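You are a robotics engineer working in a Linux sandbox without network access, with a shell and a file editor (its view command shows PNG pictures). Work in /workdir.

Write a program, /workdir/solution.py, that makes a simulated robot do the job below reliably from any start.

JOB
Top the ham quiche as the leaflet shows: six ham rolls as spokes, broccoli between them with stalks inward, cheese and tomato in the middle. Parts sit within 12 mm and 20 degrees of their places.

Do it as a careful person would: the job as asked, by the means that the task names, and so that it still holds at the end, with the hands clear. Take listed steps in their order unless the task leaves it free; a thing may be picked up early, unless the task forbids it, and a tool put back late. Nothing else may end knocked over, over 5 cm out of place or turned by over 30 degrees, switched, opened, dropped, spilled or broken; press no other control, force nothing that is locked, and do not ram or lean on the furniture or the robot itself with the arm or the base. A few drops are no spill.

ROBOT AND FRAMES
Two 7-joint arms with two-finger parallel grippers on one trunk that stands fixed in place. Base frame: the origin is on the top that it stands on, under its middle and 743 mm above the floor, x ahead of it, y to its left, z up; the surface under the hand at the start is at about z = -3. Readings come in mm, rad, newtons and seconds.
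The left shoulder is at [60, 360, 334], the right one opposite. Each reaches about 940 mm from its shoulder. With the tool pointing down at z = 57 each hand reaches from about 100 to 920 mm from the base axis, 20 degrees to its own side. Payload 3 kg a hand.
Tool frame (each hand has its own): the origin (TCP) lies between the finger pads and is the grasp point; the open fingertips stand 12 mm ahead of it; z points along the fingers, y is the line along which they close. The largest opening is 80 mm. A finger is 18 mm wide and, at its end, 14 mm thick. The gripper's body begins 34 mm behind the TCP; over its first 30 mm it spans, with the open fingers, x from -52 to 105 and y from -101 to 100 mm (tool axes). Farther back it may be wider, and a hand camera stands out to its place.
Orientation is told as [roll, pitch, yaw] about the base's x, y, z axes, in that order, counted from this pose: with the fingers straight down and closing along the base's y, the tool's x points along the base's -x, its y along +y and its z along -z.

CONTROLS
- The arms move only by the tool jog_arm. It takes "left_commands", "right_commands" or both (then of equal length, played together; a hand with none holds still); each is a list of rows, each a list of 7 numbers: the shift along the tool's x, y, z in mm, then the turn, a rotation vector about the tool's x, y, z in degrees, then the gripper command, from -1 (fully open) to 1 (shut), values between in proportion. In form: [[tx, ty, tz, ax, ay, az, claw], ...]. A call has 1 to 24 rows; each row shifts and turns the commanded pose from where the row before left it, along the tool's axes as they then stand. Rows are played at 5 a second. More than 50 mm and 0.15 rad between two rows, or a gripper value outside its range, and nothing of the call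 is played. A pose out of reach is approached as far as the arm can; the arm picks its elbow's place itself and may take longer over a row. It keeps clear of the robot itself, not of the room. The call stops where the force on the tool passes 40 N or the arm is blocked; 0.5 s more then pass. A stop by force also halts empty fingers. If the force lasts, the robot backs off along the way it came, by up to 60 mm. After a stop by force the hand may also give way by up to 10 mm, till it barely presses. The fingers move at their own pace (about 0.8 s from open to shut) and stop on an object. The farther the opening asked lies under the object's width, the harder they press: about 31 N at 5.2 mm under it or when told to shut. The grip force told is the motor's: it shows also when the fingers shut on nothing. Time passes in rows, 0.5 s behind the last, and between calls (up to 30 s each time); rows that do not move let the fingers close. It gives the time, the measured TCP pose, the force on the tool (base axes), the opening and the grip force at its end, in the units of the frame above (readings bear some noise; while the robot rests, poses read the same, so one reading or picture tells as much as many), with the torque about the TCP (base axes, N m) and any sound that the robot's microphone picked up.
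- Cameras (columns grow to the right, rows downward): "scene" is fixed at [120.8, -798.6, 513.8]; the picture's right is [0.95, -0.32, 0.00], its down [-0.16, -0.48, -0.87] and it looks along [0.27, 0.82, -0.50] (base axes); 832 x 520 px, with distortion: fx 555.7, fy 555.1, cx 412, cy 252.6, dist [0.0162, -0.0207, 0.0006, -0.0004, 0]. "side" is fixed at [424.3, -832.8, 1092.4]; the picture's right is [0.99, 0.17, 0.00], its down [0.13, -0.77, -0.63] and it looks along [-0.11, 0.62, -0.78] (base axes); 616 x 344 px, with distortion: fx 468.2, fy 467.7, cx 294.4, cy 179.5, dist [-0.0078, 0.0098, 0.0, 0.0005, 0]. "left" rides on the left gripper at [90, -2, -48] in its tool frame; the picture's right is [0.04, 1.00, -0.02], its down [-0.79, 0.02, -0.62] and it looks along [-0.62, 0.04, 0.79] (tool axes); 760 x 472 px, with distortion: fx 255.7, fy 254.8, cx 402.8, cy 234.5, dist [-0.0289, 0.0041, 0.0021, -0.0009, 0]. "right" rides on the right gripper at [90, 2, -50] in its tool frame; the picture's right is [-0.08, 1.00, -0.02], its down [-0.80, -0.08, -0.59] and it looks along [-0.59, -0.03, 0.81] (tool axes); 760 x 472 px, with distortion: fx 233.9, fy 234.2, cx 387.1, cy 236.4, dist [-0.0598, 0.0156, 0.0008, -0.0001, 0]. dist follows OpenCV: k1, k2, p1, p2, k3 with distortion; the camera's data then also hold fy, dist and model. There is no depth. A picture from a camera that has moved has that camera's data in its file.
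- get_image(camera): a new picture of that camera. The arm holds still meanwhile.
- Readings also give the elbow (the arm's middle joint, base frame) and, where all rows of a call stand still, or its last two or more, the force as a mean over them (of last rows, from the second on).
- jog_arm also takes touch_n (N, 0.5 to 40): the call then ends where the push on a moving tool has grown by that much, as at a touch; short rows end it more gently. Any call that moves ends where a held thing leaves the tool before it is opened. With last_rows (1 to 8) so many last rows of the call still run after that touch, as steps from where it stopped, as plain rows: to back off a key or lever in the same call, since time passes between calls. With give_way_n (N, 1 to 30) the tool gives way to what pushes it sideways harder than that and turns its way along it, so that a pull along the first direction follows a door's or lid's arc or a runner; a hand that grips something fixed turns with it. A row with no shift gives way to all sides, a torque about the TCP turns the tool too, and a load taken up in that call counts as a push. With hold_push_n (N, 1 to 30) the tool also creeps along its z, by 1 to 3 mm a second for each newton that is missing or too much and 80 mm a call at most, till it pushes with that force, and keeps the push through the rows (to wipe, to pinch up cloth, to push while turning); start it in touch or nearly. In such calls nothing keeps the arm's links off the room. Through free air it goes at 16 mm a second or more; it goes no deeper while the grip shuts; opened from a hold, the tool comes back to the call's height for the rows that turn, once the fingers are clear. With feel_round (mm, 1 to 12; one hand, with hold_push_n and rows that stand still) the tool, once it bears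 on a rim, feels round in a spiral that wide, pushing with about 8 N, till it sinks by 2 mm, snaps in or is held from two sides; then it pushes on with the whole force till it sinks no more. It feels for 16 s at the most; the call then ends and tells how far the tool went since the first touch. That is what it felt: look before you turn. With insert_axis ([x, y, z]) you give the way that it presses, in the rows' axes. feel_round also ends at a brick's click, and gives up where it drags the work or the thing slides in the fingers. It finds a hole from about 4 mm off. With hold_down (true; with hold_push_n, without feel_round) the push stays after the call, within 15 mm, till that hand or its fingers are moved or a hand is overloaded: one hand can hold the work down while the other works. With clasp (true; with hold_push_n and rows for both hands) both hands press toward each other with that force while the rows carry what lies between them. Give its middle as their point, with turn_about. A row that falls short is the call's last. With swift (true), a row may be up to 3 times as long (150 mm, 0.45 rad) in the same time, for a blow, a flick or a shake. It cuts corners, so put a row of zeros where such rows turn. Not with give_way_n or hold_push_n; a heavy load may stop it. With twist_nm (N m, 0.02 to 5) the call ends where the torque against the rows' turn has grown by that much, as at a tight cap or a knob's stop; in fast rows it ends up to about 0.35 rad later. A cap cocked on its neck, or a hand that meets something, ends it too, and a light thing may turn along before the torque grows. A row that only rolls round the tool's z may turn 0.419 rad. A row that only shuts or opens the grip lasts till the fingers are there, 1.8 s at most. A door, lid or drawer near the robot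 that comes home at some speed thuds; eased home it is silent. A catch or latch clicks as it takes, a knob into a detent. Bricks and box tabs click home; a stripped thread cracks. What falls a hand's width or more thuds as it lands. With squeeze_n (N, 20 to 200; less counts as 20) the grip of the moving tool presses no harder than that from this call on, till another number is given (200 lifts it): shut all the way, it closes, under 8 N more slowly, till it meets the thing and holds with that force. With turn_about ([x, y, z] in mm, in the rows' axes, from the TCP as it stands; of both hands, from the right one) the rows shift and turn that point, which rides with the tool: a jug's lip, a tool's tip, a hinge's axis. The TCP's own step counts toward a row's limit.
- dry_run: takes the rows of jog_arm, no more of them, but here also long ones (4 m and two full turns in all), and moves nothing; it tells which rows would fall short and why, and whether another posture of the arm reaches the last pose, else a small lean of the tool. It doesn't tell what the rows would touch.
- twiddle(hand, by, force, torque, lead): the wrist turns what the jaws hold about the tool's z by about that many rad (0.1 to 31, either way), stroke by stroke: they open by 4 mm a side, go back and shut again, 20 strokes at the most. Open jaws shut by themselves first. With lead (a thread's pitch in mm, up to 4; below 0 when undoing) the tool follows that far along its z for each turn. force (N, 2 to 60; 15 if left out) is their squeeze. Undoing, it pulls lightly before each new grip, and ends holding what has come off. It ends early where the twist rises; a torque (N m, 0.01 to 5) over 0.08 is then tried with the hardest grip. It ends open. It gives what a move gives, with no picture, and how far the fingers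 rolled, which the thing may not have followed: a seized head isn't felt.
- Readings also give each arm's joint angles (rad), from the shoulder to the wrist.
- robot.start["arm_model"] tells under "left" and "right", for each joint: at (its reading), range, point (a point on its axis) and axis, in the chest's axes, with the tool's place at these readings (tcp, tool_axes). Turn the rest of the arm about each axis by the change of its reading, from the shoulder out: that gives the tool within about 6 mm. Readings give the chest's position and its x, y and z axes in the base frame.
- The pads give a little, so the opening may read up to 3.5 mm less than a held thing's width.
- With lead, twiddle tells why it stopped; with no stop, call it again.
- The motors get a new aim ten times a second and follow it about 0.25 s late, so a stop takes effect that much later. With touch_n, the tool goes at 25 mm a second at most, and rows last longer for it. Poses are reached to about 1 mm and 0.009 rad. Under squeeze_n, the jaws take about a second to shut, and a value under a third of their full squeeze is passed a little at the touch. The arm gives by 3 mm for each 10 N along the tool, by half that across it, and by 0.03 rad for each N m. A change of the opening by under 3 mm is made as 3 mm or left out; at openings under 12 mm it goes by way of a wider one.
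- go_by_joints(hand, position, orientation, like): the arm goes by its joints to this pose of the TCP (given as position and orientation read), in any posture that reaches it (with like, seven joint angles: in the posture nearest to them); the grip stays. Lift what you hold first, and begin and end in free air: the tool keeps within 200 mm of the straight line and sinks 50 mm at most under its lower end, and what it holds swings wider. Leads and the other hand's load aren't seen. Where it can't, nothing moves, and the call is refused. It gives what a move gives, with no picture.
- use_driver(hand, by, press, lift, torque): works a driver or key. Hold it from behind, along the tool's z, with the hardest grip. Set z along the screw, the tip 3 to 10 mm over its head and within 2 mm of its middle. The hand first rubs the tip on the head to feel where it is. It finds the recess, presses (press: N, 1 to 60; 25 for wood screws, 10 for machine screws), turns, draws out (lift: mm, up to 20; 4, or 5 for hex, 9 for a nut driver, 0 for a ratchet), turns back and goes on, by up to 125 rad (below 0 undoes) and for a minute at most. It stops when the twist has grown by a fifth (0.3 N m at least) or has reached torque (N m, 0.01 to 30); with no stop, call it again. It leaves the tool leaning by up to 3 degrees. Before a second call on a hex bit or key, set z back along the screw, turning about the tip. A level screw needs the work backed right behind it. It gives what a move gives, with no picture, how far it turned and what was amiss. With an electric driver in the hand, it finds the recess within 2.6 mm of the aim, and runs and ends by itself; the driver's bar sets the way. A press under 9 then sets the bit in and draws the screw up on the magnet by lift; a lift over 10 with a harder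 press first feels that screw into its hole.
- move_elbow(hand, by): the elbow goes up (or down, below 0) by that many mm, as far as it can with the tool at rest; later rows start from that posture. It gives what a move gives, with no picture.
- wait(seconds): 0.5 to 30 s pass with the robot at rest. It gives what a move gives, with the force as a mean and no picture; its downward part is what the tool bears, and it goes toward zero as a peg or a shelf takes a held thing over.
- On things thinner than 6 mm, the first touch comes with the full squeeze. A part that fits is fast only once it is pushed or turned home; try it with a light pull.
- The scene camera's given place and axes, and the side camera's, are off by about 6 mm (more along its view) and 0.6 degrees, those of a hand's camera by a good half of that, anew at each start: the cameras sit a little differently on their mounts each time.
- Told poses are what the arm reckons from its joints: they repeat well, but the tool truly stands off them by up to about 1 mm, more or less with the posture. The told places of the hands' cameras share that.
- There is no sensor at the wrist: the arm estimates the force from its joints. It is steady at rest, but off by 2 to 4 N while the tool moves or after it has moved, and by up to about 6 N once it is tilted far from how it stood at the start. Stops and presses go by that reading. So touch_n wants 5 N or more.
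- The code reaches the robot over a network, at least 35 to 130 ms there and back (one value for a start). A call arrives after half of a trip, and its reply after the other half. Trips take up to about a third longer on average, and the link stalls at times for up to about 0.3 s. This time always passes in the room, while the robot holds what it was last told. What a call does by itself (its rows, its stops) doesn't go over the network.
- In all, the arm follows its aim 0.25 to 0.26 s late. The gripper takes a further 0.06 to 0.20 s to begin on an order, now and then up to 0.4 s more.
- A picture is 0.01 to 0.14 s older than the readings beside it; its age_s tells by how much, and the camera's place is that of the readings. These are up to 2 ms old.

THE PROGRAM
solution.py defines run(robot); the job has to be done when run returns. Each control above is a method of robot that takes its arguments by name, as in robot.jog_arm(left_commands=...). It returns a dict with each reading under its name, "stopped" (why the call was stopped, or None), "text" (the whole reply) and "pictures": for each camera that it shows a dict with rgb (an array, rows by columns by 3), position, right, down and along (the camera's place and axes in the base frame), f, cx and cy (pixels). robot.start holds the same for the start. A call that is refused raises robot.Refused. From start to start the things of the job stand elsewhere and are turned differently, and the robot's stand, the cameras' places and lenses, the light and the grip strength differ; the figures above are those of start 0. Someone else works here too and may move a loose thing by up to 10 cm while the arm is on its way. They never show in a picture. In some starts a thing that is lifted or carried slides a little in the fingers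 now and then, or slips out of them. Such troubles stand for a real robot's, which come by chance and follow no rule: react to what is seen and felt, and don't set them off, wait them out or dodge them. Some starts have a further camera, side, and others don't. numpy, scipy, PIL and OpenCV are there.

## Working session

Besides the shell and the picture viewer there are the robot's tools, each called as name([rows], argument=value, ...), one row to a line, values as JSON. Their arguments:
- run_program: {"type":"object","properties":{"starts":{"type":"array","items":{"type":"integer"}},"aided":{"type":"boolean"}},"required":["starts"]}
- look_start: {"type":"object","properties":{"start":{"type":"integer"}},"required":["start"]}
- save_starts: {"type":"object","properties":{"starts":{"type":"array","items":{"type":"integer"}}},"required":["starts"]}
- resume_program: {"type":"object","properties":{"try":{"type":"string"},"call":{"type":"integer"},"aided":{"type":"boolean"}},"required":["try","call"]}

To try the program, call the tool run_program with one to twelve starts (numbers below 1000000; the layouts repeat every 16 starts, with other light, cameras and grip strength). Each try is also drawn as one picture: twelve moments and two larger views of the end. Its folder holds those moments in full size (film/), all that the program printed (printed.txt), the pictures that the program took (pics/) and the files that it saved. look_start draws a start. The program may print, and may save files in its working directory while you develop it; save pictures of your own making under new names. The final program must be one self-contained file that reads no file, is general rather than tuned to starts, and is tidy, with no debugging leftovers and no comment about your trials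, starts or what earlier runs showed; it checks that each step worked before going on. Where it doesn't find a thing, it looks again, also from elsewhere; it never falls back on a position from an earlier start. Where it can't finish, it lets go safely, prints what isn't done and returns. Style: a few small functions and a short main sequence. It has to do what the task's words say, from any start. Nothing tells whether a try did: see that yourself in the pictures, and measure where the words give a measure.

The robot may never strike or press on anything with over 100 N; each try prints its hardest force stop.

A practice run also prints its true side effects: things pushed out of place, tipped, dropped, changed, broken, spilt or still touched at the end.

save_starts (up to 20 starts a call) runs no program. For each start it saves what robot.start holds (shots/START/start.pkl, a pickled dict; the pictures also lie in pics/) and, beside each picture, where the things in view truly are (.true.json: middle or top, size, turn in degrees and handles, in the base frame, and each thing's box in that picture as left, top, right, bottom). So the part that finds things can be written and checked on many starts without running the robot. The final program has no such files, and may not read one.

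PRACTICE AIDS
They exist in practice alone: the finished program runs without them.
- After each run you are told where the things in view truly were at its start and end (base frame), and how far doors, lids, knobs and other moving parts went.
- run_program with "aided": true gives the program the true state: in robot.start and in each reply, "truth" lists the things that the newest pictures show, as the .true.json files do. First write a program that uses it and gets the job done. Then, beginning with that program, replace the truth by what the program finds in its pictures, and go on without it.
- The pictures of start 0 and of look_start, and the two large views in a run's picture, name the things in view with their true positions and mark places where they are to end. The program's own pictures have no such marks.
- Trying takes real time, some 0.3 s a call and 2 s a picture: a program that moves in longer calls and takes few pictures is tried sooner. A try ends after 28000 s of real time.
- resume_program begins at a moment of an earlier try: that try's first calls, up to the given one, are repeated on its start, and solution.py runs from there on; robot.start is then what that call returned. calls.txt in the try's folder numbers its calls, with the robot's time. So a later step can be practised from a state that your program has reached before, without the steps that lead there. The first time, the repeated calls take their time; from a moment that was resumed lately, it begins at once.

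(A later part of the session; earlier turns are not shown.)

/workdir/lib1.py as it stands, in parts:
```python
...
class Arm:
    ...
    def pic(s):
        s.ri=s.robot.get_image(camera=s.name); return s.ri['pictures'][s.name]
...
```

View /workdir/a.png

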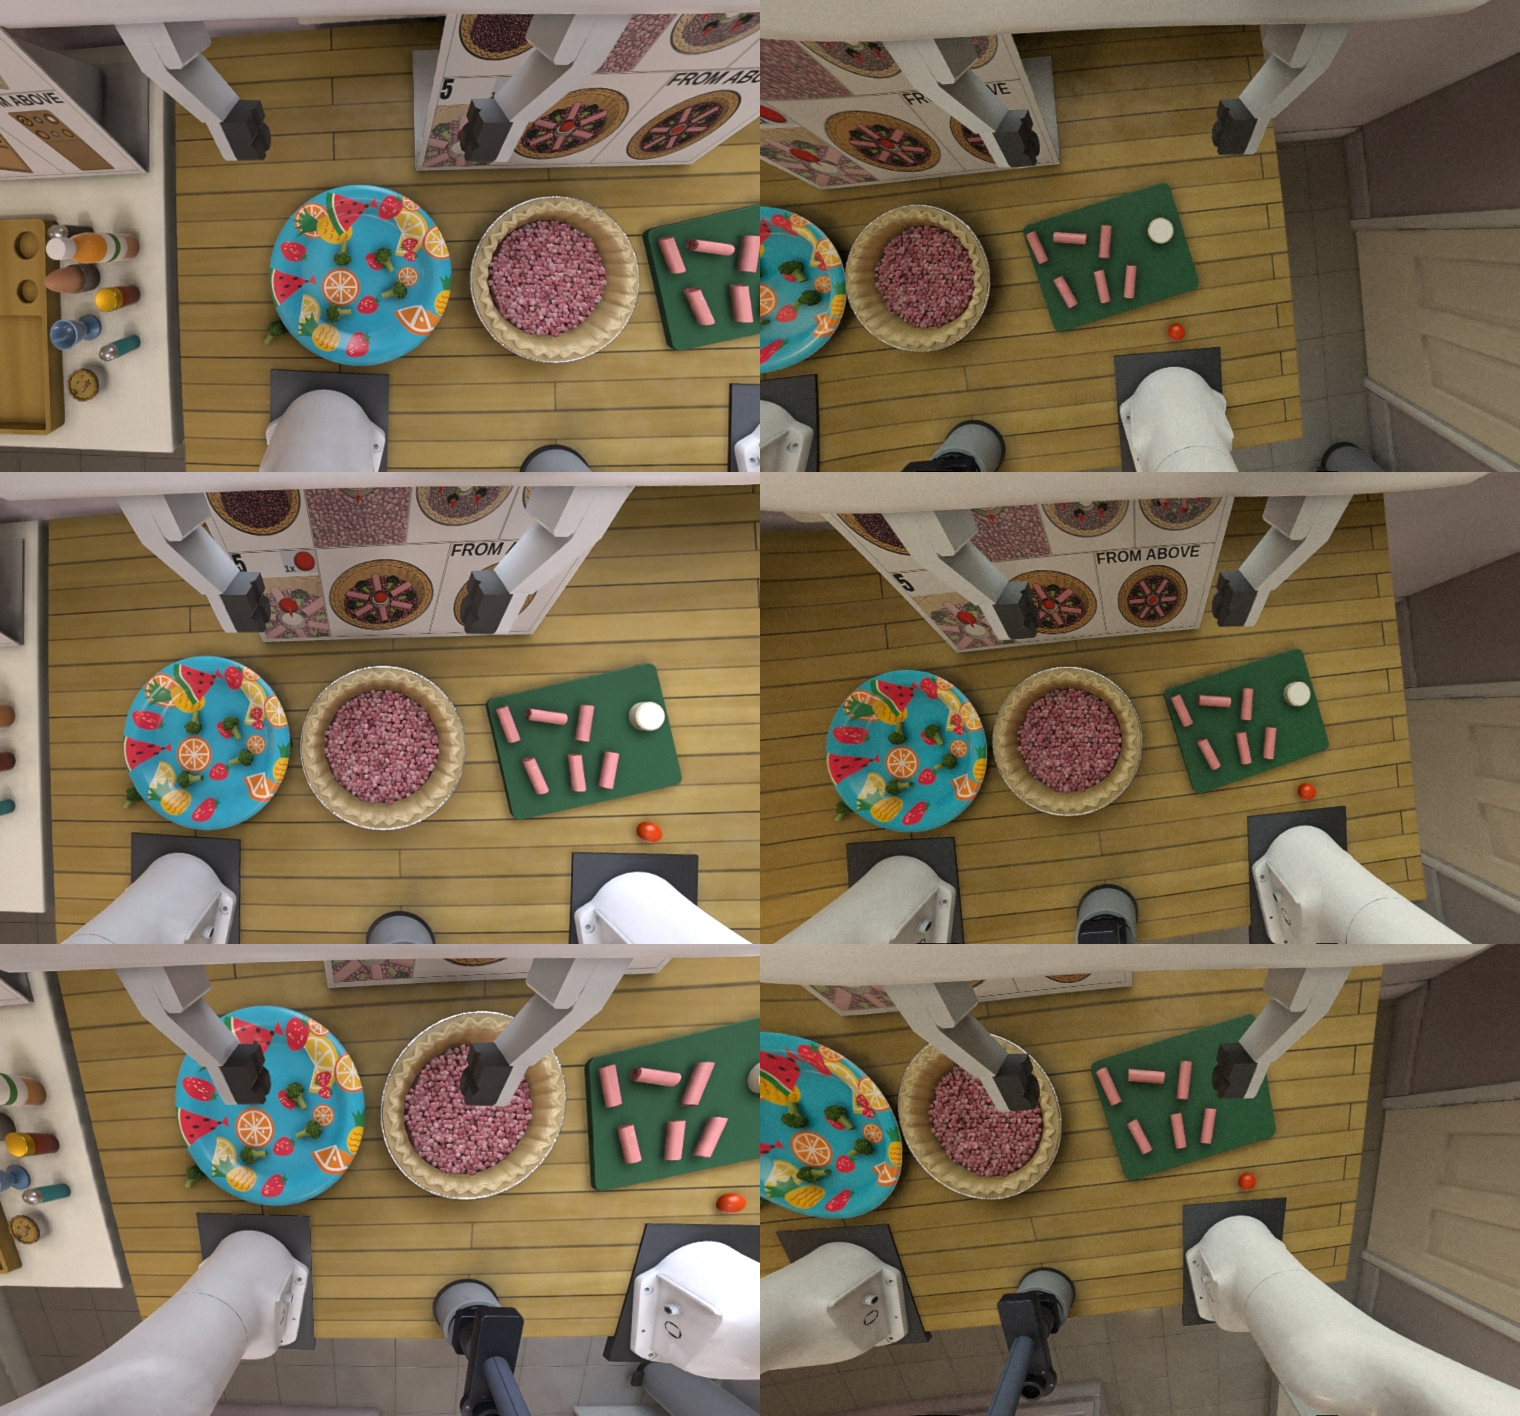

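```bash
cd /workdir && python3 -c "
import pickle,cv2,numpy as np
D,T=pickle.load(open('runs/014_start0/data.pkl','rb'))
idx=[3,4,7,8,10,11,20,21,22,23,24,26]
ims=[cv2.resize(D[i]['pic']['rgb'][::-1,::-1,::-1],None,fx=.66,fy=.66,interpolation=cv2.INTER_AREA) for i in idx]
cv2.imwrite('a.png',np.vstack([np.hstack(ims[i:i+3]) for i in range(0,12,3)]))
"; ls runs/014_start7 runs/014_start7/film; cat runs/014_start7/log.txt | head -20
```

```text
runs/014_start7:
calls.txt
data.pkl
film
film.png
log.txt
pics
printed.txt
solution.py

runs/014_start7/film:
00_0s.png
01_6s.png
02_17s.png
03_23s.png
04_29s.png
05_40s.png
06_47s.png
07_61s.png
08_68s.png
09_73s.png
10_88s.png
11_88s.png
no calib right 45 0 right hand would fall short: row 2 (row 2: joint 2, 4 at its end (1 is at the shoulder); short by 36.0 mm and 0.593 rad; no clear posture reaches the last pose from here; it does with the tool turned by [-0.262, 0.0, 0.0] rad about the base axes)
no calib right 135 45 right hand would fall short: row 1 (row 1: the arm would meet the robot's body; short by 10.0 mm and 0.052 rad; another posture of the arm reaches the last pose)
close ham roll [261.0, -323.0, 12.0] 0 37
close ham roll [284.0, -373.0, 12.0] 0 37
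close goat cheese round [263.0, -537.0, 11.0] 0 37
close cherry tomato half [210.0, -456.0, 2.0] 0 37
STOP stopped in row 3 (left hand): the arm was blocked (hand on something outside); the commanded pose is now the measured one
off left [412.38825977 300.         306.70350792   0.          37.        ] [-13.88825977  -0.4         11.59649208]
STOP stopped in row 2 (left hand): the arm was blocked; the commanded pose is now the measured one
off left [412.38825977  60.         306.70350792   0.          37.        ] [-14.28825977 238.9         11.49649208]
off left [320.31470716 170.         279.55940724   0.          50.        ] [-11.71470716 236.5          4.74059276]
off left [ 289.97864502 -143.          186.70283763    0.           37.        ] [ -6.77864502 236.2          5.39716237]
off left [ 200.33095244 -189.66904756  179.           45.            0.        ] [ -5.63095244 236.36904756   0.4       ]
off left [200.33095244 -96.33095244 179.         -45.           0.        ] [ -3.93095244 235.43095244   0.5       ]
off left [ 273.43677903 -116.56322097  188.04521245 -135.           10.        ] [ -7.03677903 236.86322097   4.75478755]
off left [ 200.5        -189.5         179.09902577 -135.           45.        ] [ -6.8        236.5          0.90097423]
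off left [ 299.3490196  -233.67116168  156.65767665  -60.           60.        ] [ -6.2490196  235.87116168   6.64232335]
off left [ 277.39049134 -173.39049134  186.70283763  -45.           37.        ] [ -7.19049134 236.49049134   4.89716237]
no close broccoli floret [129.0, 158.0, 7.0]
off left [204.93862678  46.15651682 101.70305676 -65.21164851  37.        ] [ -1.73862678 236.44348318  -0.80305676]
```

View /workdir/a.png

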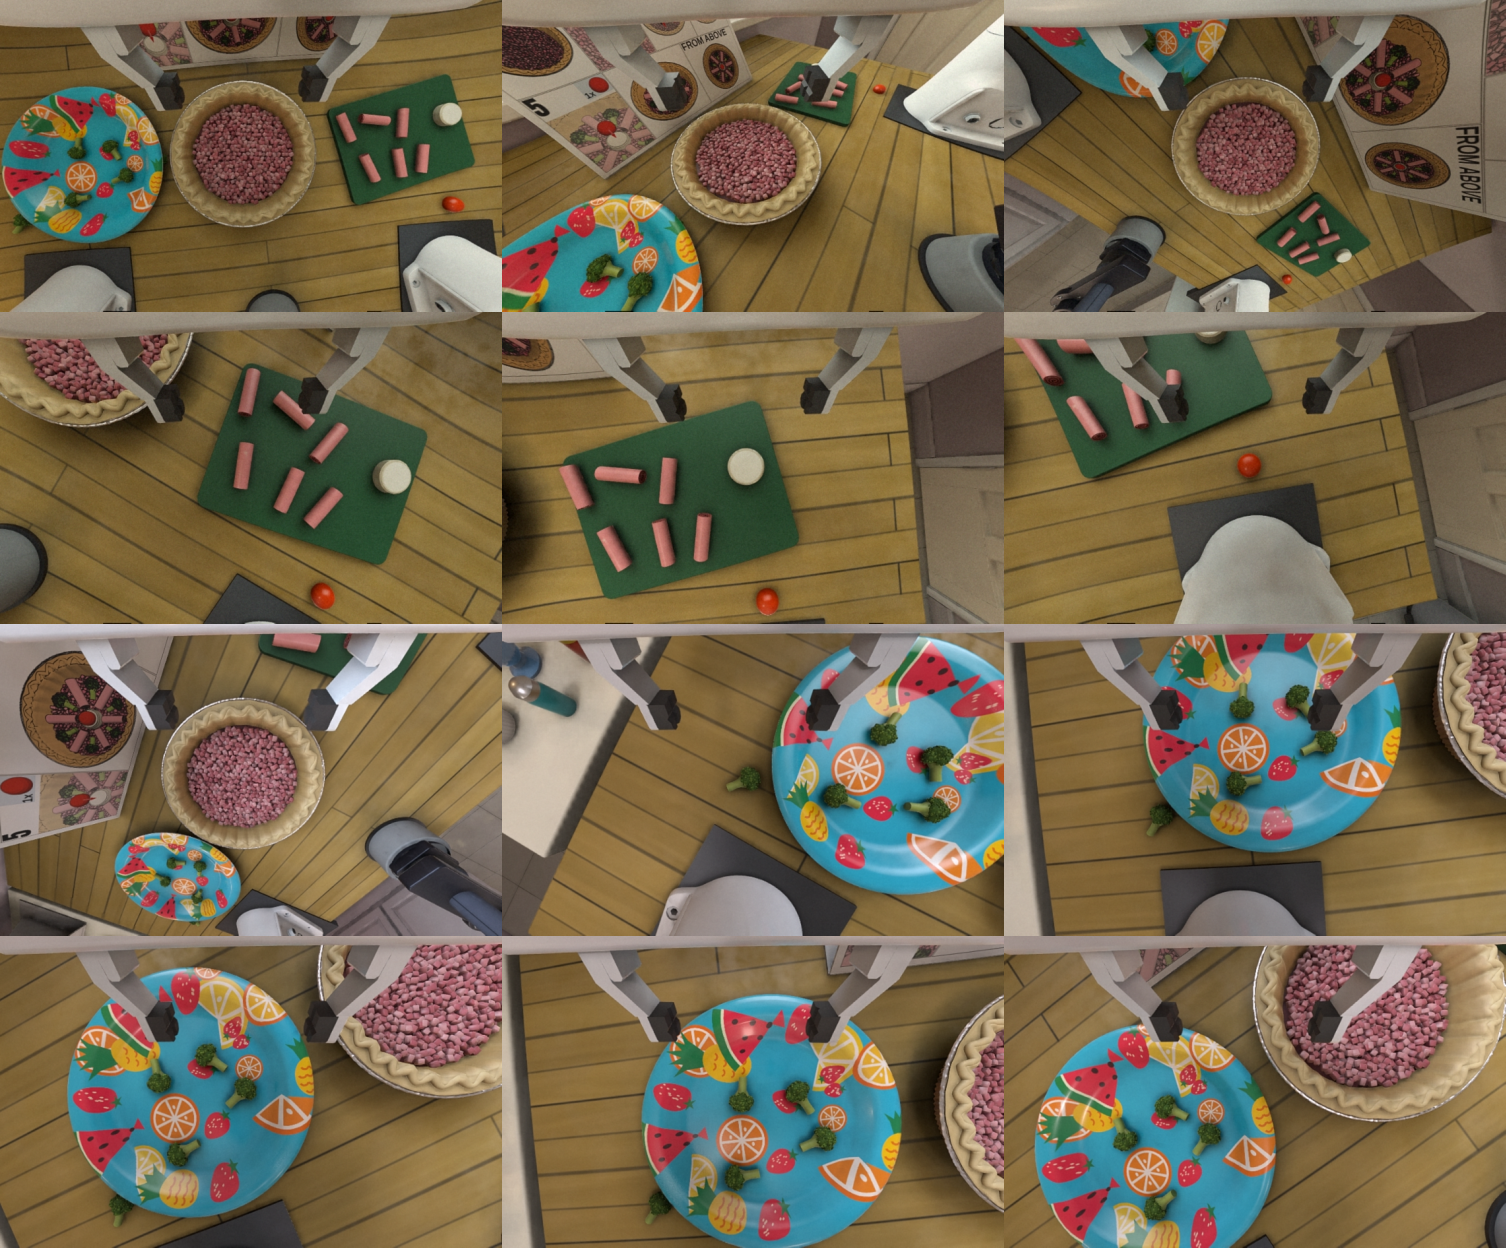

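```bash
cd /workdir && python3 -c "
import pickle,cv2,numpy as np
D,T=pickle.load(open('runs/014_start7/data.pkl','rb'))
for t in T:
  if t['name'] not in ('ham roll','broccoli floret'): print(t)
i=[i for i,d in enumerate(D) if d['arm']=='left'][0]
a=D[i]['pic']['rgb'][::-1,::-1,::-1]
b=cv2.imread('runs/014_start7/film/06_47s.png');c=cv2.imread('runs/014_start7/film/05_40s.png')
b=cv2.resize(b,(760,472));c=cv2.resize(c,(760,472))
cv2.imwrite('a.png',np.vstack([np.hstack([a,D[i+4]['pic']['rgb'][::-1,::-1,::-1]]),np.hstack([c,b])]))
"; grep -n -i "block" runs/014_start7/calls.txt | head; sed -n 45,60p runs/014_start7/calls.txt | cut -c1-200
```

```text
{'name': 'ham quiche', 'centre': [247.0, -143.0, 18.0], 'size': [234.0, 234.0, 47.0], 'yaw': -67.0, 'tilt': 0, 'foot_top_z': [-6.0, 41.0]}
{'name': 'goat cheese round', 'centre': [263.0, -537.0, 11.0], 'size': [42.0, 42.0, 13.0], 'yaw': 137.0, 'tilt': 0, 'foot_top_z': [4.0, 17.0]}
{'name': 'cherry tomato half', 'centre': [210.0, -456.0, 2.0], 'size': [30.0, 29.0, 17.0], 'yaw': 116.0, 'tilt': 0, 'foot_top_z': [-6.0, 11.0]}
{'name': 'quiche leaflet', 'centre': [529.0, -161.0, 127.0], 'size': [420.0, 193.0, 265.0], 'yaw': -86.0, 'tilt': 0, 'foot_top_z': [-6.0, 259.0]}
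{'name': 'ham board', 'centre': [318.0, -411.0, -1.0], 'size': [260.0, 190.0, 10.0], 'yaw': -81.0, 'tilt': 0, 'foot_top_z': [-6.0, 4.0]}
{'name': 'floret plate', 'centre': [195.0, 160.0, 7.0], 'size': [271.0, 271.0, 25.0], 'yaw': -78.0, 'tilt': 0, 'foot_top_z': [-6.0, 19.0]}
{'name': 'brunch leaflet', 'centre': [318.0, 757.0, 127.0], 'size': [420.0, 193.0, 265.0], 'yaw': -76.0, 'tilt': 0, 'foot_top_z': [-6.0, 259.0]}
{'name': 'small juice bottle', 'centre': [148.0, 539.0, 46.0], 'size': [44.0, 44.0, 103.0], 'yaw': 104.0, 'tilt': 0, 'foot_top_z': [-6.0, 97.0]}
45 50.0 s jog_arm
46 50.1 s get_image
47 52.3 s jog_arm
48 52.4 s get_image
49 52.5 s dry_run
50 54.7 s jog_arm
51 54.8 s get_image
52 54.9 s dry_run
53 57.1 s jog_arm
54 57.2 s get_image
55 57.3 s dry_run
56 60.5 s jog_arm
57 60.6 s get_image
58 60.7 s dry_run
59 64.5 s jog_arm
60 64.6 s get_image
```

View /workdir/a.png

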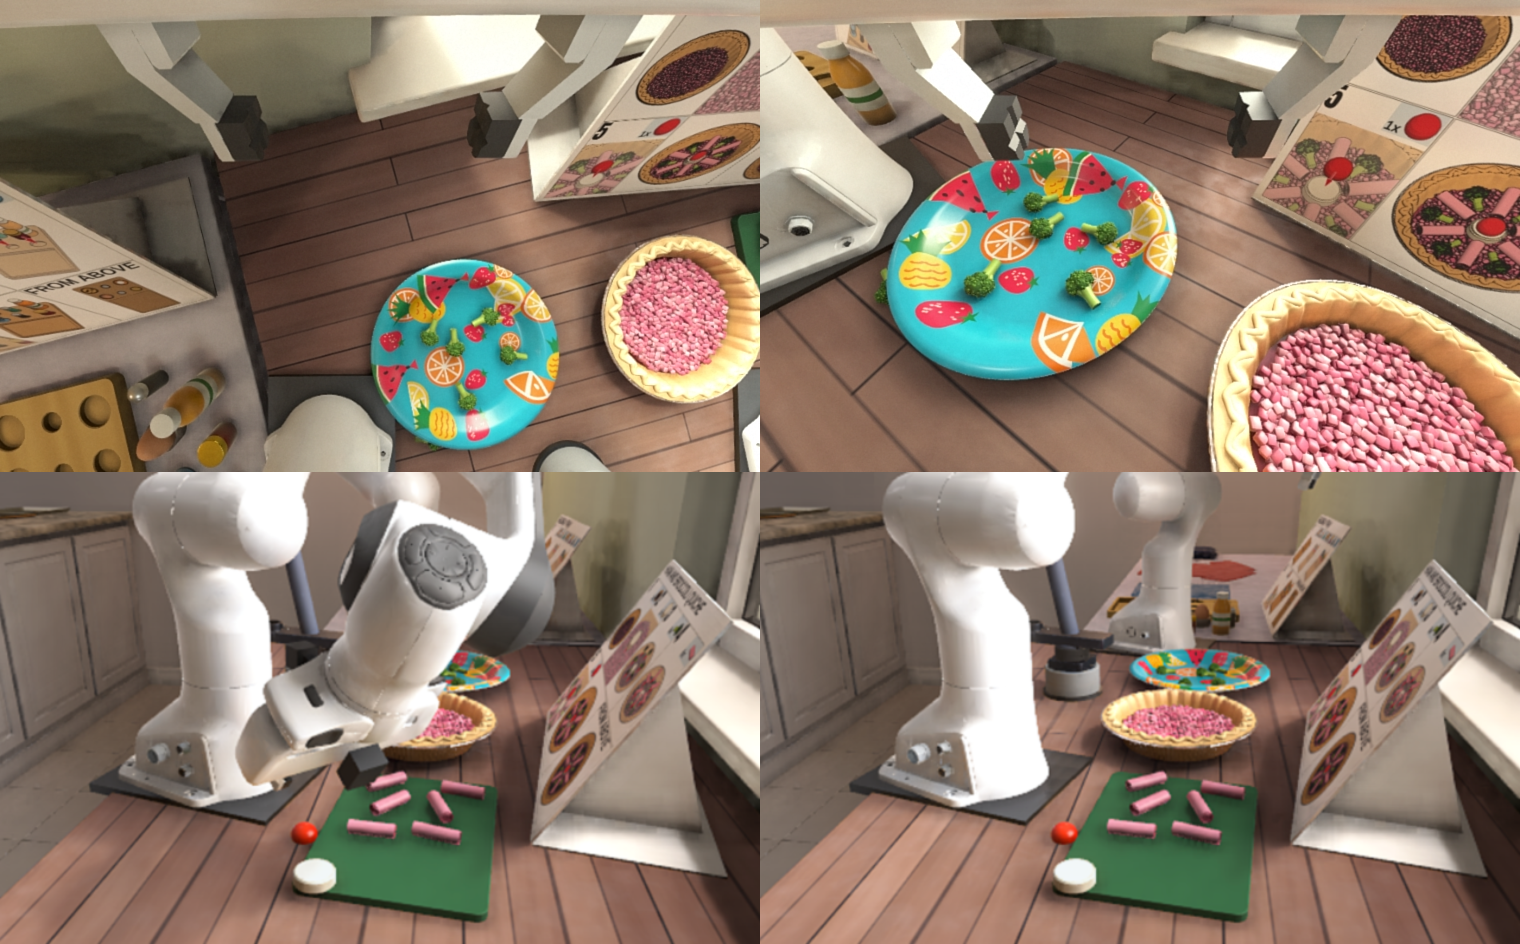

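View /workdir/runs/014_start1/film.png

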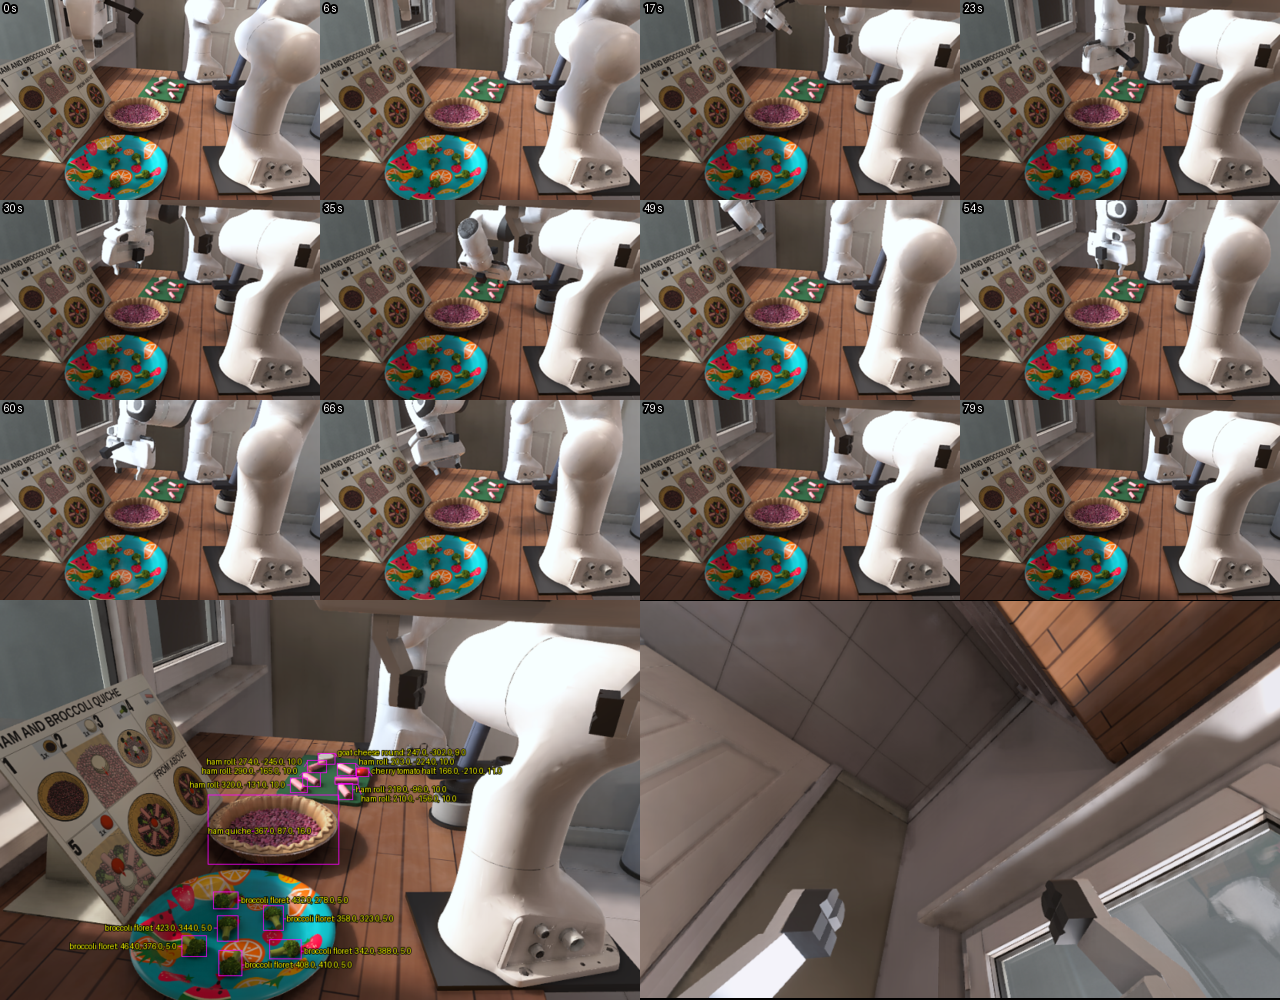

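View /workdir/above.png

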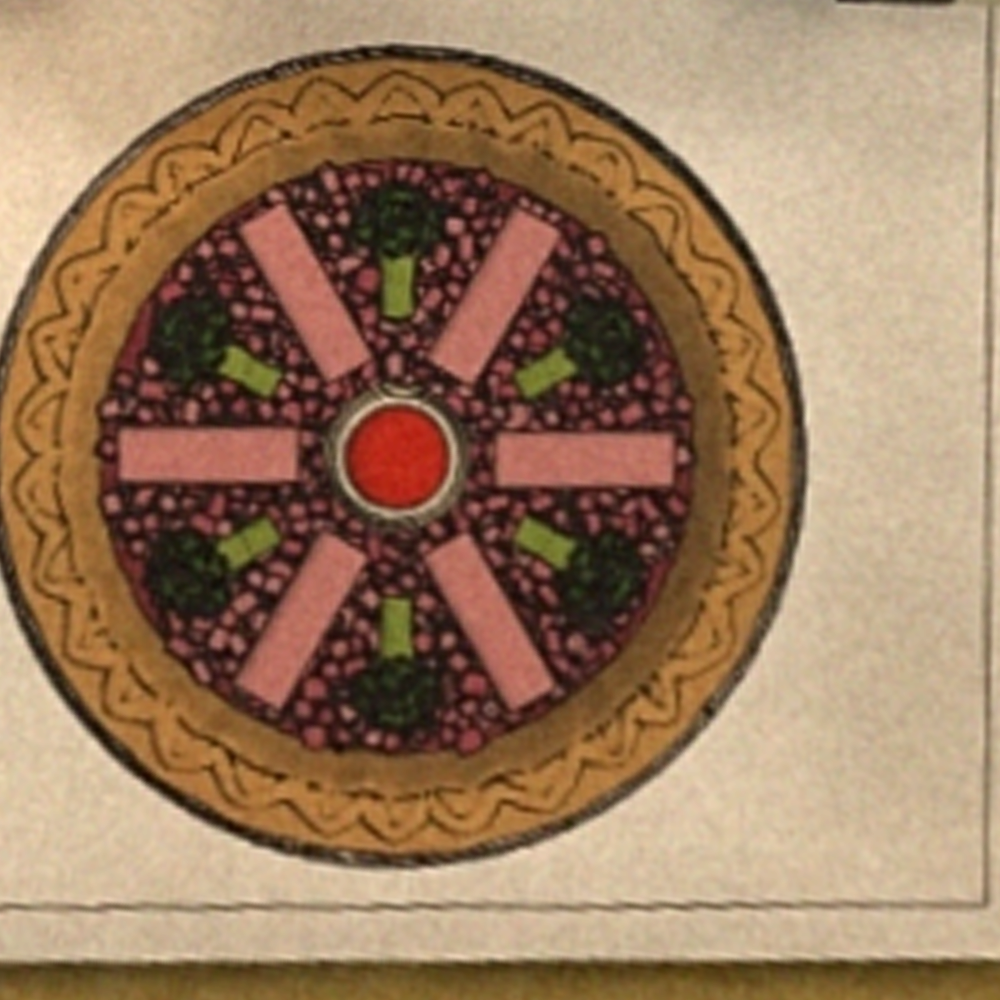

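```bash
cd /workdir
cat > c1.py <<'E'
import pickle,cv2,numpy as np,sys,itertools,time
from scipy.spatial.transform import Rotation
from scipy.optimize import least_squares
class View:
    def __init__(s,pic,fix=np.zeros(6)):
        s.rgb=pic['rgb']; s.dist=np.array(pic['dist'],float)
        s.K=np.array([[pic['f'],0,pic['cx']],[0,pic['fy'],pic['cy']],[0,0,1]])
        R=np.array([pic['right'],pic['down'],pic['along']]).T
        s.eye=pic['position']+R@fix[:3]; s.R=R@Rotation.from_rotvec(fix[3:],degrees=True).as_matrix()
    def pixels(s,P):
        c=(P-s.eye)@s.R; z=np.maximum(c[...,2],1e-3); x,y=c[...,0]/z,c[...,1]/z
        k1,k2,p1,p2,k3=s.dist; r=np.minimum(x*x+y*y,5); g=1+k1*r+k2*r*r
        return np.stack([(x*g+2*p1*x*y+p2*(r+2*x*x))*s.K[0,0]+s.K[0,2],(y*g+p1*(r+2*y*y)+2*p2*x*y)*s.K[1,1]+s.K[1,2]],-1).astype(np.float32)
    def top(s,P): return cv2.remap(s.rgb,s.pixels(P),None,cv2.INTER_LINEAR)
def grid(c,half,z,step=1):
    a=np.arange(-half,half+1e-6,step); X,Y=np.meshgrid(c[0]+a,c[1]+a,indexing='ij'); return np.dstack([X,Y,X*0+z])
def calib(pics,c,verbose=False):
    G=grid(c,200,20); sift=cv2.SIFT_create(1500,contrastThreshold=.02); F=[]
    for p in pics:
        v=View(p); px=v.pixels(G); ok=((px>8)&(px<[752,300])).all(-1)
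        k,d=sift.detectAndCompute(cv2.cvtColor(v.top(G),cv2.COLOR_RGB2GRAY),ok.astype(np.uint8))
        P=G[0,0]+[[q.pt[1],q.pt[0],0] for q in k]
        F.append((P,d,(P-v.eye)@v.R))
    M=[]
    for i,j in itertools.combinations(range(len(pics)),2):
        m=[(a.queryIdx,a.trainIdx) for a,b in cv2.BFMatcher().knnMatch(F[i][1],F[j][1],k=2) if a.distance<.75*b.distance and np.linalg.norm(F[i][0][a.queryIdx]-F[j][0][a.trainIdx])<60]
        M+=[(i,j,*F[i][2][a],*F[j][2][b]) for a,b in m]
    M=np.array(M); I,J=M[:,0].astype(int),M[:,1].astype(int)
    def meet(fix):
        V=[View(p,fix) for p in pics]; E=np.array([v.eye for v in V]); R=np.array([v.R for v in V])
        a=np.einsum('nij,nj->ni',R[I],M[:,2:5]); b=np.einsum('nij,nj->ni',R[J],M[:,5:]); n=np.cross(a,b); nn=(n*n).sum(1); d=E[J]-E[I]
        return (d*n).sum(1)/nn**.5, E[I]+a*((np.cross(d,b)*n).sum(1)/nn)[:,None]
    f=lambda x:np.r_[meet(x)[0],x/[3,3,3,.3,.3,.3]]
    x=least_squares(f,np.zeros(6),loss='soft_l1',f_scale=.5).x
    x=least_squares(f,x,loss='cauchy',f_scale=.7).x
    e,P=meet(x); near=(np.hypot(*(P[:,:2]-c[:2]).T)<75)&(abs(e)<1.5)
    return x,np.median(P[near,2]),np.median(abs(e)),len(M),near.sum()
if __name__=='__main__':
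  for s in range(8):
    D,T=pickle.load(open(f'runs/014_start{s}/data.pkl','rb'))
    q=[t for t in T if t['name']=='ham quiche']; print('start',s,len(q),[ (n,sum(t['name']==n for t in T)) for n in ('broccoli floret','ham roll','goat cheese round','cherry tomato half','floret plate','ham board')]); q=q[0]
    for arm in ('right','left'):
        pics=[d['pic'] for d in D if d['arm']==arm and d['tag']=='calib']
        sur=[d['pic'] for d in D if d['arm']==arm and d['tag']=='survey']
        for name,pp in (('all',pics+sur),('calib',pics),('3',pics[:3])):
            t=time.time(); x,z,e,n,k=calib(pp,q['centre'])
            print(' ',arm,name,len(pp),x.round(2),'fill above table %.1f'%(z-q['foot_top_z'][0]),'res %.2f'%e,n,k,'%.1fs'%(time.time()-t))
E
python3 c1.py
```

```text
start 0 1 [('broccoli floret', 6), ('ham roll', 6), ('goat cheese round', 1), ('cherry tomato half', 1), ('floret plate', 1), ('ham board', 1)]
  right all 8 [ 0.1  -1.47  1.11 -0.39  0.42 -0.67] fill above table 25.8 res 0.33 1908 1132 0.6s
  right calib 5 [ 6.12e+00  2.26e+00  2.61e+02 -4.00e-02 -3.00e-02 -0.00e+00] fill above table 23.5 res 0.19 560 560 0.4s
  right 3 3 [ 5.8300e+00  1.7500e+00  2.5556e+02 -1.0000e-02  3.0000e-02  0.0000e+00] fill above table 23.1 res 0.35 153 153 0.2s
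  left all 9 [-0.39 -1.61 -2.07  0.06  0.52 -0.12] fill above table 25.6 res 0.36 3977 2199 0.8s
  left calib 6 [-8.0500e+00 -5.7300e+00  2.5712e+02  5.5800e+00 -2.5530e+01 -2.0000e-02] fill above table 23.0 res 0.21 1820 1597 0.6s
  left 3 3 [-9.000e-02 -2.050e+00  3.717e+01 -3.000e-02  3.100e-01 -1.000e-02] fill above table 26.2 res 0.25 229 183 0.2s
start 1 1 [('broccoli floret', 6), ('ham roll', 6), ('goat cheese round', 1), ('cherry tomato half', 1), ('floret plate', 1), ('ham board', 1)]
  right all 7 [ 2.63  1.11  6.27 -0.15  0.1   0.12] fill above table 25.1 res 0.43 732 253 0.4s
  right calib 4 [-1.3120e+01  4.5800e+00  2.5679e+02  2.0000e-02 -5.0000e-02 -0.0000e+00] fill above table 28.5 res 0.21 247 247 0.2s
  right 3 3 [-13.77   4.34 253.98  -0.     0.    -0.  ] fill above table 28.3 res 0.10 147 147 0.2s
  left all 9 [ 1.66 -2.83  3.21 -0.08 -0.22  0.52] fill above table 25.4 res 0.52 1321 298 0.5s
  left calib 6 [-6.5500e+00  2.4990e+01  2.5864e+02 -3.0000e-02 -5.0000e-02 -2.0000e-02] fill above table 26.8 res 0.28 617 617 0.4s
  left 3 3 [-7.2000e+00  2.5240e+01  2.5935e+02 -1.0000e-02  1.0000e-02 -0.0000e+00] fill above table 26.4 res 0.20 99 99 0.1s
start 2 1 [('broccoli floret', 6), ('ham roll', 6), ('goat cheese round', 1), ('cherry tomato half', 1), ('floret plate', 1), ('ham board', 1)]
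  right all 9 [ 5.76  2.77  4.17  0.08  0.14 -0.31] fill above table 25.2 res 0.32 2353 1551 0.6s
  right calib 6 [ 6.2800e+00  3.4990e+01  2.5924e+02 -5.1800e+00  5.8300e+00 -2.0000e-02] fill above table 21.6 res 0.29 1069 1000 0.4s
  right 3 3 [ 5.4100e+00  3.5130e+01  2.5995e+02 -3.0000e-02 -3.0000e-02 -0.0000e+00] fill above table 23.9 res 0.27 185 185 0.2s
  left all 7 [0.74 0.82 2.1  0.19 0.15 0.12] fill above table 25.0 res 0.37 878 423 0.4s
  left calib 4 [ 2.240e+00  7.600e-01  3.469e+01  3.000e-02 -2.000e-02  4.000e-02] fill above table 25.0 res 0.27 375 296 0.2s
  left 3 3 [2.370e+00 6.500e-01 3.535e+01 1.000e-02 2.000e-02 6.000e-02] fill above table 24.6 res 0.24 204 168 0.2s
start 3 1 [('broccoli floret', 6), ('ham roll', 6), ('goat cheese round', 1), ('cherry tomato half', 1), ('floret plate', 1), ('ham board', 1)]
  right all 9 [ 1.74  2.16 -5.8  -0.07  0.    0.11] fill above table 25.2 res 0.52 3530 2083 0.7s
  right calib 6 [ 8.6700e+00  1.3800e+00  2.5505e+02 -5.6400e+00  2.2000e+00 -1.0000e-02] fill above table 29.3 res 0.22 2030 1914 0.6s
  right 3 3 [ 2.0800e+00  2.5600e+00  1.4761e+02 -1.4000e-01  1.4800e+00 -2.1500e+00] fill above table 28.7 res 0.38 293 264 0.3s
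  left all 7 [ 0.12  1.89  1.93 -0.18  0.02 -0.15] fill above table 26.2 res 0.33 1376 743 0.5s
  left calib 4 [ 4.9000e+00  2.0480e+01  2.6275e+02  2.0000e-02 -1.7300e+01 -1.0000e-02] fill above table 28.9 res 0.10 539 539 0.3s
  left 3 3 [  4.71  20.46 263.32  -0.     0.    -0.  ] fill above table 29.5 res 0.08 278 278 0.2s
start 4 1 [('broccoli floret', 6), ('ham roll', 6), ('goat cheese round', 1), ('cherry tomato half', 1), ('floret plate', 1), ('ham board', 1)]
  right all 9 [-1.17  0.77 -1.41  0.1   0.14 -0.05] fill above table 24.9 res 0.33 2452 1449 0.7s
  right calib 6 [-1.2650e+01  2.8440e+01  2.5272e+02  2.0000e-02  2.8000e+00 -3.0000e-02] fill above table 24.2 res 0.41 1311 1288 0.5s
  right 3 3 [-8.7500e+00  2.1180e+01  1.8003e+02 -1.0000e-02 -5.1000e-01  1.8900e+00] fill above table 26.2 res 0.23 183 175 0.2s
  left all 9 [-0.31 -2.08 -1.35  0.03  0.14  0.09] fill above table 24.5 res 0.35 3469 2004 0.8s
  left calib 6 [ 8.6600e+00 -6.4000e+00  2.4915e+02 -3.7300e+00  1.8400e+00 -9.0000e-02] fill above table 24.5 res 0.27 1732 1729 0.5s
  left 3 3 [  9.24  -5.92 256.47  -0.     0.     0.  ] fill above table 24.2 res 0.08 207 207 0.2s
start 5 1 [('broccoli floret', 6), ('ham roll', 6), ('goat cheese round', 1), ('cherry tomato half', 1), ('floret plate', 1), ('ham board', 1)]
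  right all 7 [ 2.46  2.7   8.4  -0.04 -0.26  0.17] fill above table 24.1 res 0.31 2023 1468 0.6s
  right calib 4 [6.2900e+00 1.8200e+00 1.5858e+02 6.0000e-02 7.0000e-02 3.0000e-02] fill above table 24.8 res 0.15 534 506 0.3s
  right 3 3 [ 7.4400e+00  9.8000e-01  2.0763e+02  3.0000e-02  4.0000e-02 -0.0000e+00] fill above table 24.9 res 0.11 279 273 0.2s
  left all 7 [ 1.47  0.41 -8.95 -0.33 -0.12  0.32] fill above table 25.4 res 0.33 1729 1030 0.6s
  left calib 4 [ 1.8100e+00  2.4640e+01  2.5147e+02  4.0000e-02  2.0000e-02 -0.0000e+00] fill above table 25.0 res 0.25 480 380 0.3s
  left 3 3 [ 1.9600e+00  2.4830e+01  2.5018e+02 -1.0000e-02 -2.0000e-02 -0.0000e+00] fill above table 23.0 res 0.14 257 257 0.2s
start 6 1 [('broccoli floret', 6), ('ham roll', 6), ('goat cheese round', 1), ('cherry tomato half', 1), ('floret plate', 1), ('ham board', 1)]
  right all 9 [-3.46 -0.01 -1.01  0.27  0.02  0.08] fill above table 24.9 res 0.29 3296 2384 0.7s
  right calib 6 [ 1.6180e+01  1.2610e+01  2.5118e+02 -6.1800e+00  3.8000e-01 -4.0000e-02] fill above table 27.2 res 0.18 2004 1952 0.6s
  right 3 3 [ 1.5210e+01  1.4570e+01  2.5559e+02 -6.0000e-02 -1.0000e-02 -0.0000e+00] fill above table 29.9 res 0.32 280 280 0.2s
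  left all 9 [ 2.05  0.42 -5.18 -0.23 -0.17  0.38] fill above table 25.6 res 0.30 3772 2405 0.7s
  left calib 6 [  0.3    6.29 260.1   -8.28   9.86   0.  ] fill above table 28.8 res 0.10 2083 2083 0.6s
  left 3 3 [ 1.0200e+00  6.0100e+00  2.5873e+02 -2.0000e-02  1.0000e-02 -0.0000e+00] fill above table 28.8 res 0.18 301 301 0.2s
start 7 1 [('broccoli floret', 6), ('ham roll', 6), ('goat cheese round', 1), ('cherry tomato half', 1), ('floret plate', 1), ('ham board', 1)]
  right all 7 [ 1.11 -2.95 -1.02 -0.2  -0.22  0.01] fill above table 25.6 res 0.28 2688 1615 0.6s
  right calib 4 [-7.4000e+00 -8.3400e+00  2.6271e+02 -3.0000e-02  1.1360e+01 -0.0000e+00] fill above table 24.7 res 0.20 596 596 0.3s
  right 3 3 [ -7.17  -7.22 261.54   0.    -0.    -0.  ] fill above table 29.0 res 0.05 318 318 0.2s
  left all 9 [ 0.05  2.58  0.11  0.15  0.22 -0.24] fill above table 24.4 res 0.33 1920 529 0.4s
  left calib 6 [-3.3400e+00  3.8800e+00  2.6095e+02  3.0000e-02 -2.0000e-02 -1.0000e-02] fill above table nan res 0.26 349 0 0.3s
  left 3 3 [ -4.05   4.48 261.54  -0.     0.     0.  ] fill above table nan res 0.10 133 0 0.2s
numpy/_core/fromnumeric.py:3860: RuntimeWarning: Mean of empty slice.
  return _methods._mean(a, axis=axis, dtype=dtype,
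numpy/_core/_methods.py:144: RuntimeWarning: invalid value encountered in scalar divide
  ret = ret.dtype.type(ret / rcount)
```

```bash
cd /workdir && python3 - <<'E'
import re
s=open('c1.py').read()
s=s.replace("return (d*n).sum(1)/nn**.5, E[I]+a*((np.cross(d,b)*n).sum(1)/nn)[:,None]","P=E[I]+a*((np.cross(d,b)*n).sum(1)/nn)[:,None]\n        return (d*n).sum(1)/nn**.5*500/(np.linalg.norm(P-E[I],axis=1)+np.linalg.norm(P-E[J],axis=1)), P")
open('c1.py','w').write(s)
E
python3 c1.py 2>/dev/null | head -30
cat > prep.py <<'E'
import sys,pickle,numpy as np
from c1 import *
out=[]
for f in sys.argv[1:]:
    D,T=pickle.load(open(f+'/data.pkl','rb'))
    q=[t for t in T if t['name']=='ham quiche'][0]
    F={}
    for arm in ('right','left'):
        x,z,e,n,k=calib([d['pic'] for d in D if d['arm']==arm and d['tag']!='close'],q['centre']); F[arm]=(x,z)
    pickle.dump(F,open(f+'/fix.pkl','wb'))
E
python3 prep.py runs/014_start*
cat > c2.py <<'E'
from c1 import *
rows=[]
for s in range(8):
    D,T=pickle.load(open(f'runs/014_start{s}/data.pkl','rb')); F=pickle.load(open(f'runs/014_start{s}/fix.pkl','rb'))
    ims=[]
    for t in [t for t in T if t['name']=='broccoli floret']+[[t for t in T if t['name']==n][0] for n in ('ham roll','goat cheese round','cherry tomato half')]:
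        c=np.array(t['centre'])
        d=min([d for d in D if d['tag']=='close'],key=lambda d:np.linalg.norm(d['pic']['position']-c))
        v=View(d['pic'],F[d['arm']][0]); G=grid([0,0],32,0,.4)@Rotation.from_euler('z',t['yaw'],degrees=True).as_matrix().T+c
        im=v.top(G); im[80,::4]=255; im[::4,80]=255; ims.append(im)
    rows.append(np.hstack(ims))
cv2.imwrite('a.png',np.vstack(rows)[...,::-1])
E
python3 c2.py
```

```text
start 0 1 [('broccoli floret', 6), ('ham roll', 6), ('goat cheese round', 1), ('cherry tomato half', 1), ('floret plate', 1), ('ham board', 1)]
  right all 8 [ 0.13 -1.42  0.89 -0.39  0.41 -0.67] fill above table 25.9 res 0.24 1908 1136 0.7s
  right calib 5 [ 1.09 -0.62  0.01 -0.22  0.18 -0.46] fill above table 26.3 res 0.27 560 387 0.4s
  right 3 3 [ 1.4  -0.08  0.04 -0.06  0.12 -0.35] fill above table 25.8 res 0.24 153 99 0.2s
  left all 9 [-0.42 -1.6  -2.11  0.06  0.53 -0.12] fill above table 25.6 res 0.28 3977 2204 0.9s
  left calib 6 [ 2.400e+00 -4.300e-01 -7.619e+01  7.000e-02  4.200e-01 -1.300e-01] fill above table 26.2 res 0.22 1820 673 0.5s
  left 3 3 [ 0.67 -1.65 -0.41 -0.01  0.39 -0.03] fill above table 26.2 res 0.24 229 154 0.2s
start 1 1 [('broccoli floret', 6), ('ham roll', 6), ('goat cheese round', 1), ('cherry tomato half', 1), ('floret plate', 1), ('ham board', 1)]
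  right all 7 [ 2.54  1.13  6.19 -0.15  0.12  0.12] fill above table 25.3 res 0.32 732 253 0.5s
  right calib 4 [ 2.43  1.58 -0.28 -0.03  0.23 -0.11] fill above table 25.3 res 0.30 247 119 0.3s
  right 3 3 [ 1.56  1.23  0.01 -0.08  0.37 -0.06] fill above table 24.9 res 0.29 147 75 0.2s
  left all 9 [ 1.58 -2.81  3.12 -0.07 -0.2   0.51] fill above table 25.4 res 0.40 1321 301 0.6s
  left calib 6 [ 1.15 -2.26 -0.8   0.14 -0.13 -0.01] fill above table 25.5 res 0.35 617 141 0.5s
  left 3 3 [-0.17 -1.84  0.08  0.2   0.04  0.04] fill above table 25.2 res 0.35 99 28 0.1s
start 2 1 [('broccoli floret', 6), ('ham roll', 6), ('goat cheese round', 1), ('cherry tomato half', 1), ('floret plate', 1), ('ham board', 1)]
  right all 9 [ 5.78  2.77  4.11  0.09  0.13 -0.31] fill above table 25.2 res 0.27 2353 1552 0.6s
  right calib 6 [ 6.450e+00 -7.700e-01 -2.291e+01  7.000e-02  1.000e-02 -9.000e-02] fill above table 25.7 res 0.31 1069 683 0.4s
  right 3 3 [ 7.88  0.96 -0.29 -0.17 -0.21  0.03] fill above table 25.1 res 0.34 185 134 0.2s
  left all 7 [0.76 0.86 2.07 0.2  0.14 0.11] fill above table 25.0 res 0.29 878 424 0.4s
  left calib 4 [ 1.06  0.13  0.53  0.03  0.07 -0.03] fill above table 25.1 res 0.28 375 242 0.2s
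  left 3 3 [0.7  0.3  0.39 0.06 0.16 0.  ] fill above table 24.9 res 0.26 204 136 0.2s
start 3 1 [('broccoli floret', 6), ('ham roll', 6), ('goat cheese round', 1), ('cherry tomato half', 1), ('floret plate', 1), ('ham board', 1)]
  right all 9 [ 1.73  2.19 -5.94 -0.07  0.    0.1 ] fill above table 25.2 res 0.43 3530 2100 0.6s
  right calib 6 [-1.6600e+00  2.4200e+00 -1.6168e+02 -4.0000e-02 -1.3000e-01  5.8000e-01] fill above table 22.6 res 0.42 2030 607 0.5s
  right 3 3 [-1.26  0.93 -0.49 -0.45  0.58 -0.8 ] fill above table 26.0 res 0.31 293 211 0.2s
  left all 7 [ 0.09  1.91  1.88 -0.18  0.03 -0.16] fill above table 26.2 res 0.26 1376 746 0.4s
  left calib 4 [ 0.17  1.81  0.17 -0.19  0.   -0.33] fill above table 26.2 res 0.28 539 359 0.2s
  left 3 3 [ 0.26  2.31 -0.03 -0.09 -0.07 -0.11] fill above table 25.9 res 0.26 278 196 0.2s
start 4 1 [('broccoli floret', 6), ('ham roll', 6), ('goat cheese round', 1), ('cherry tomato half', 1), ('floret plate', 1), ('ham board', 1)]
  right all 9 [-1.11  0.74 -1.49  0.1   0.13 -0.05] fill above table 24.9 res 0.27 2452 1457 0.6s
```

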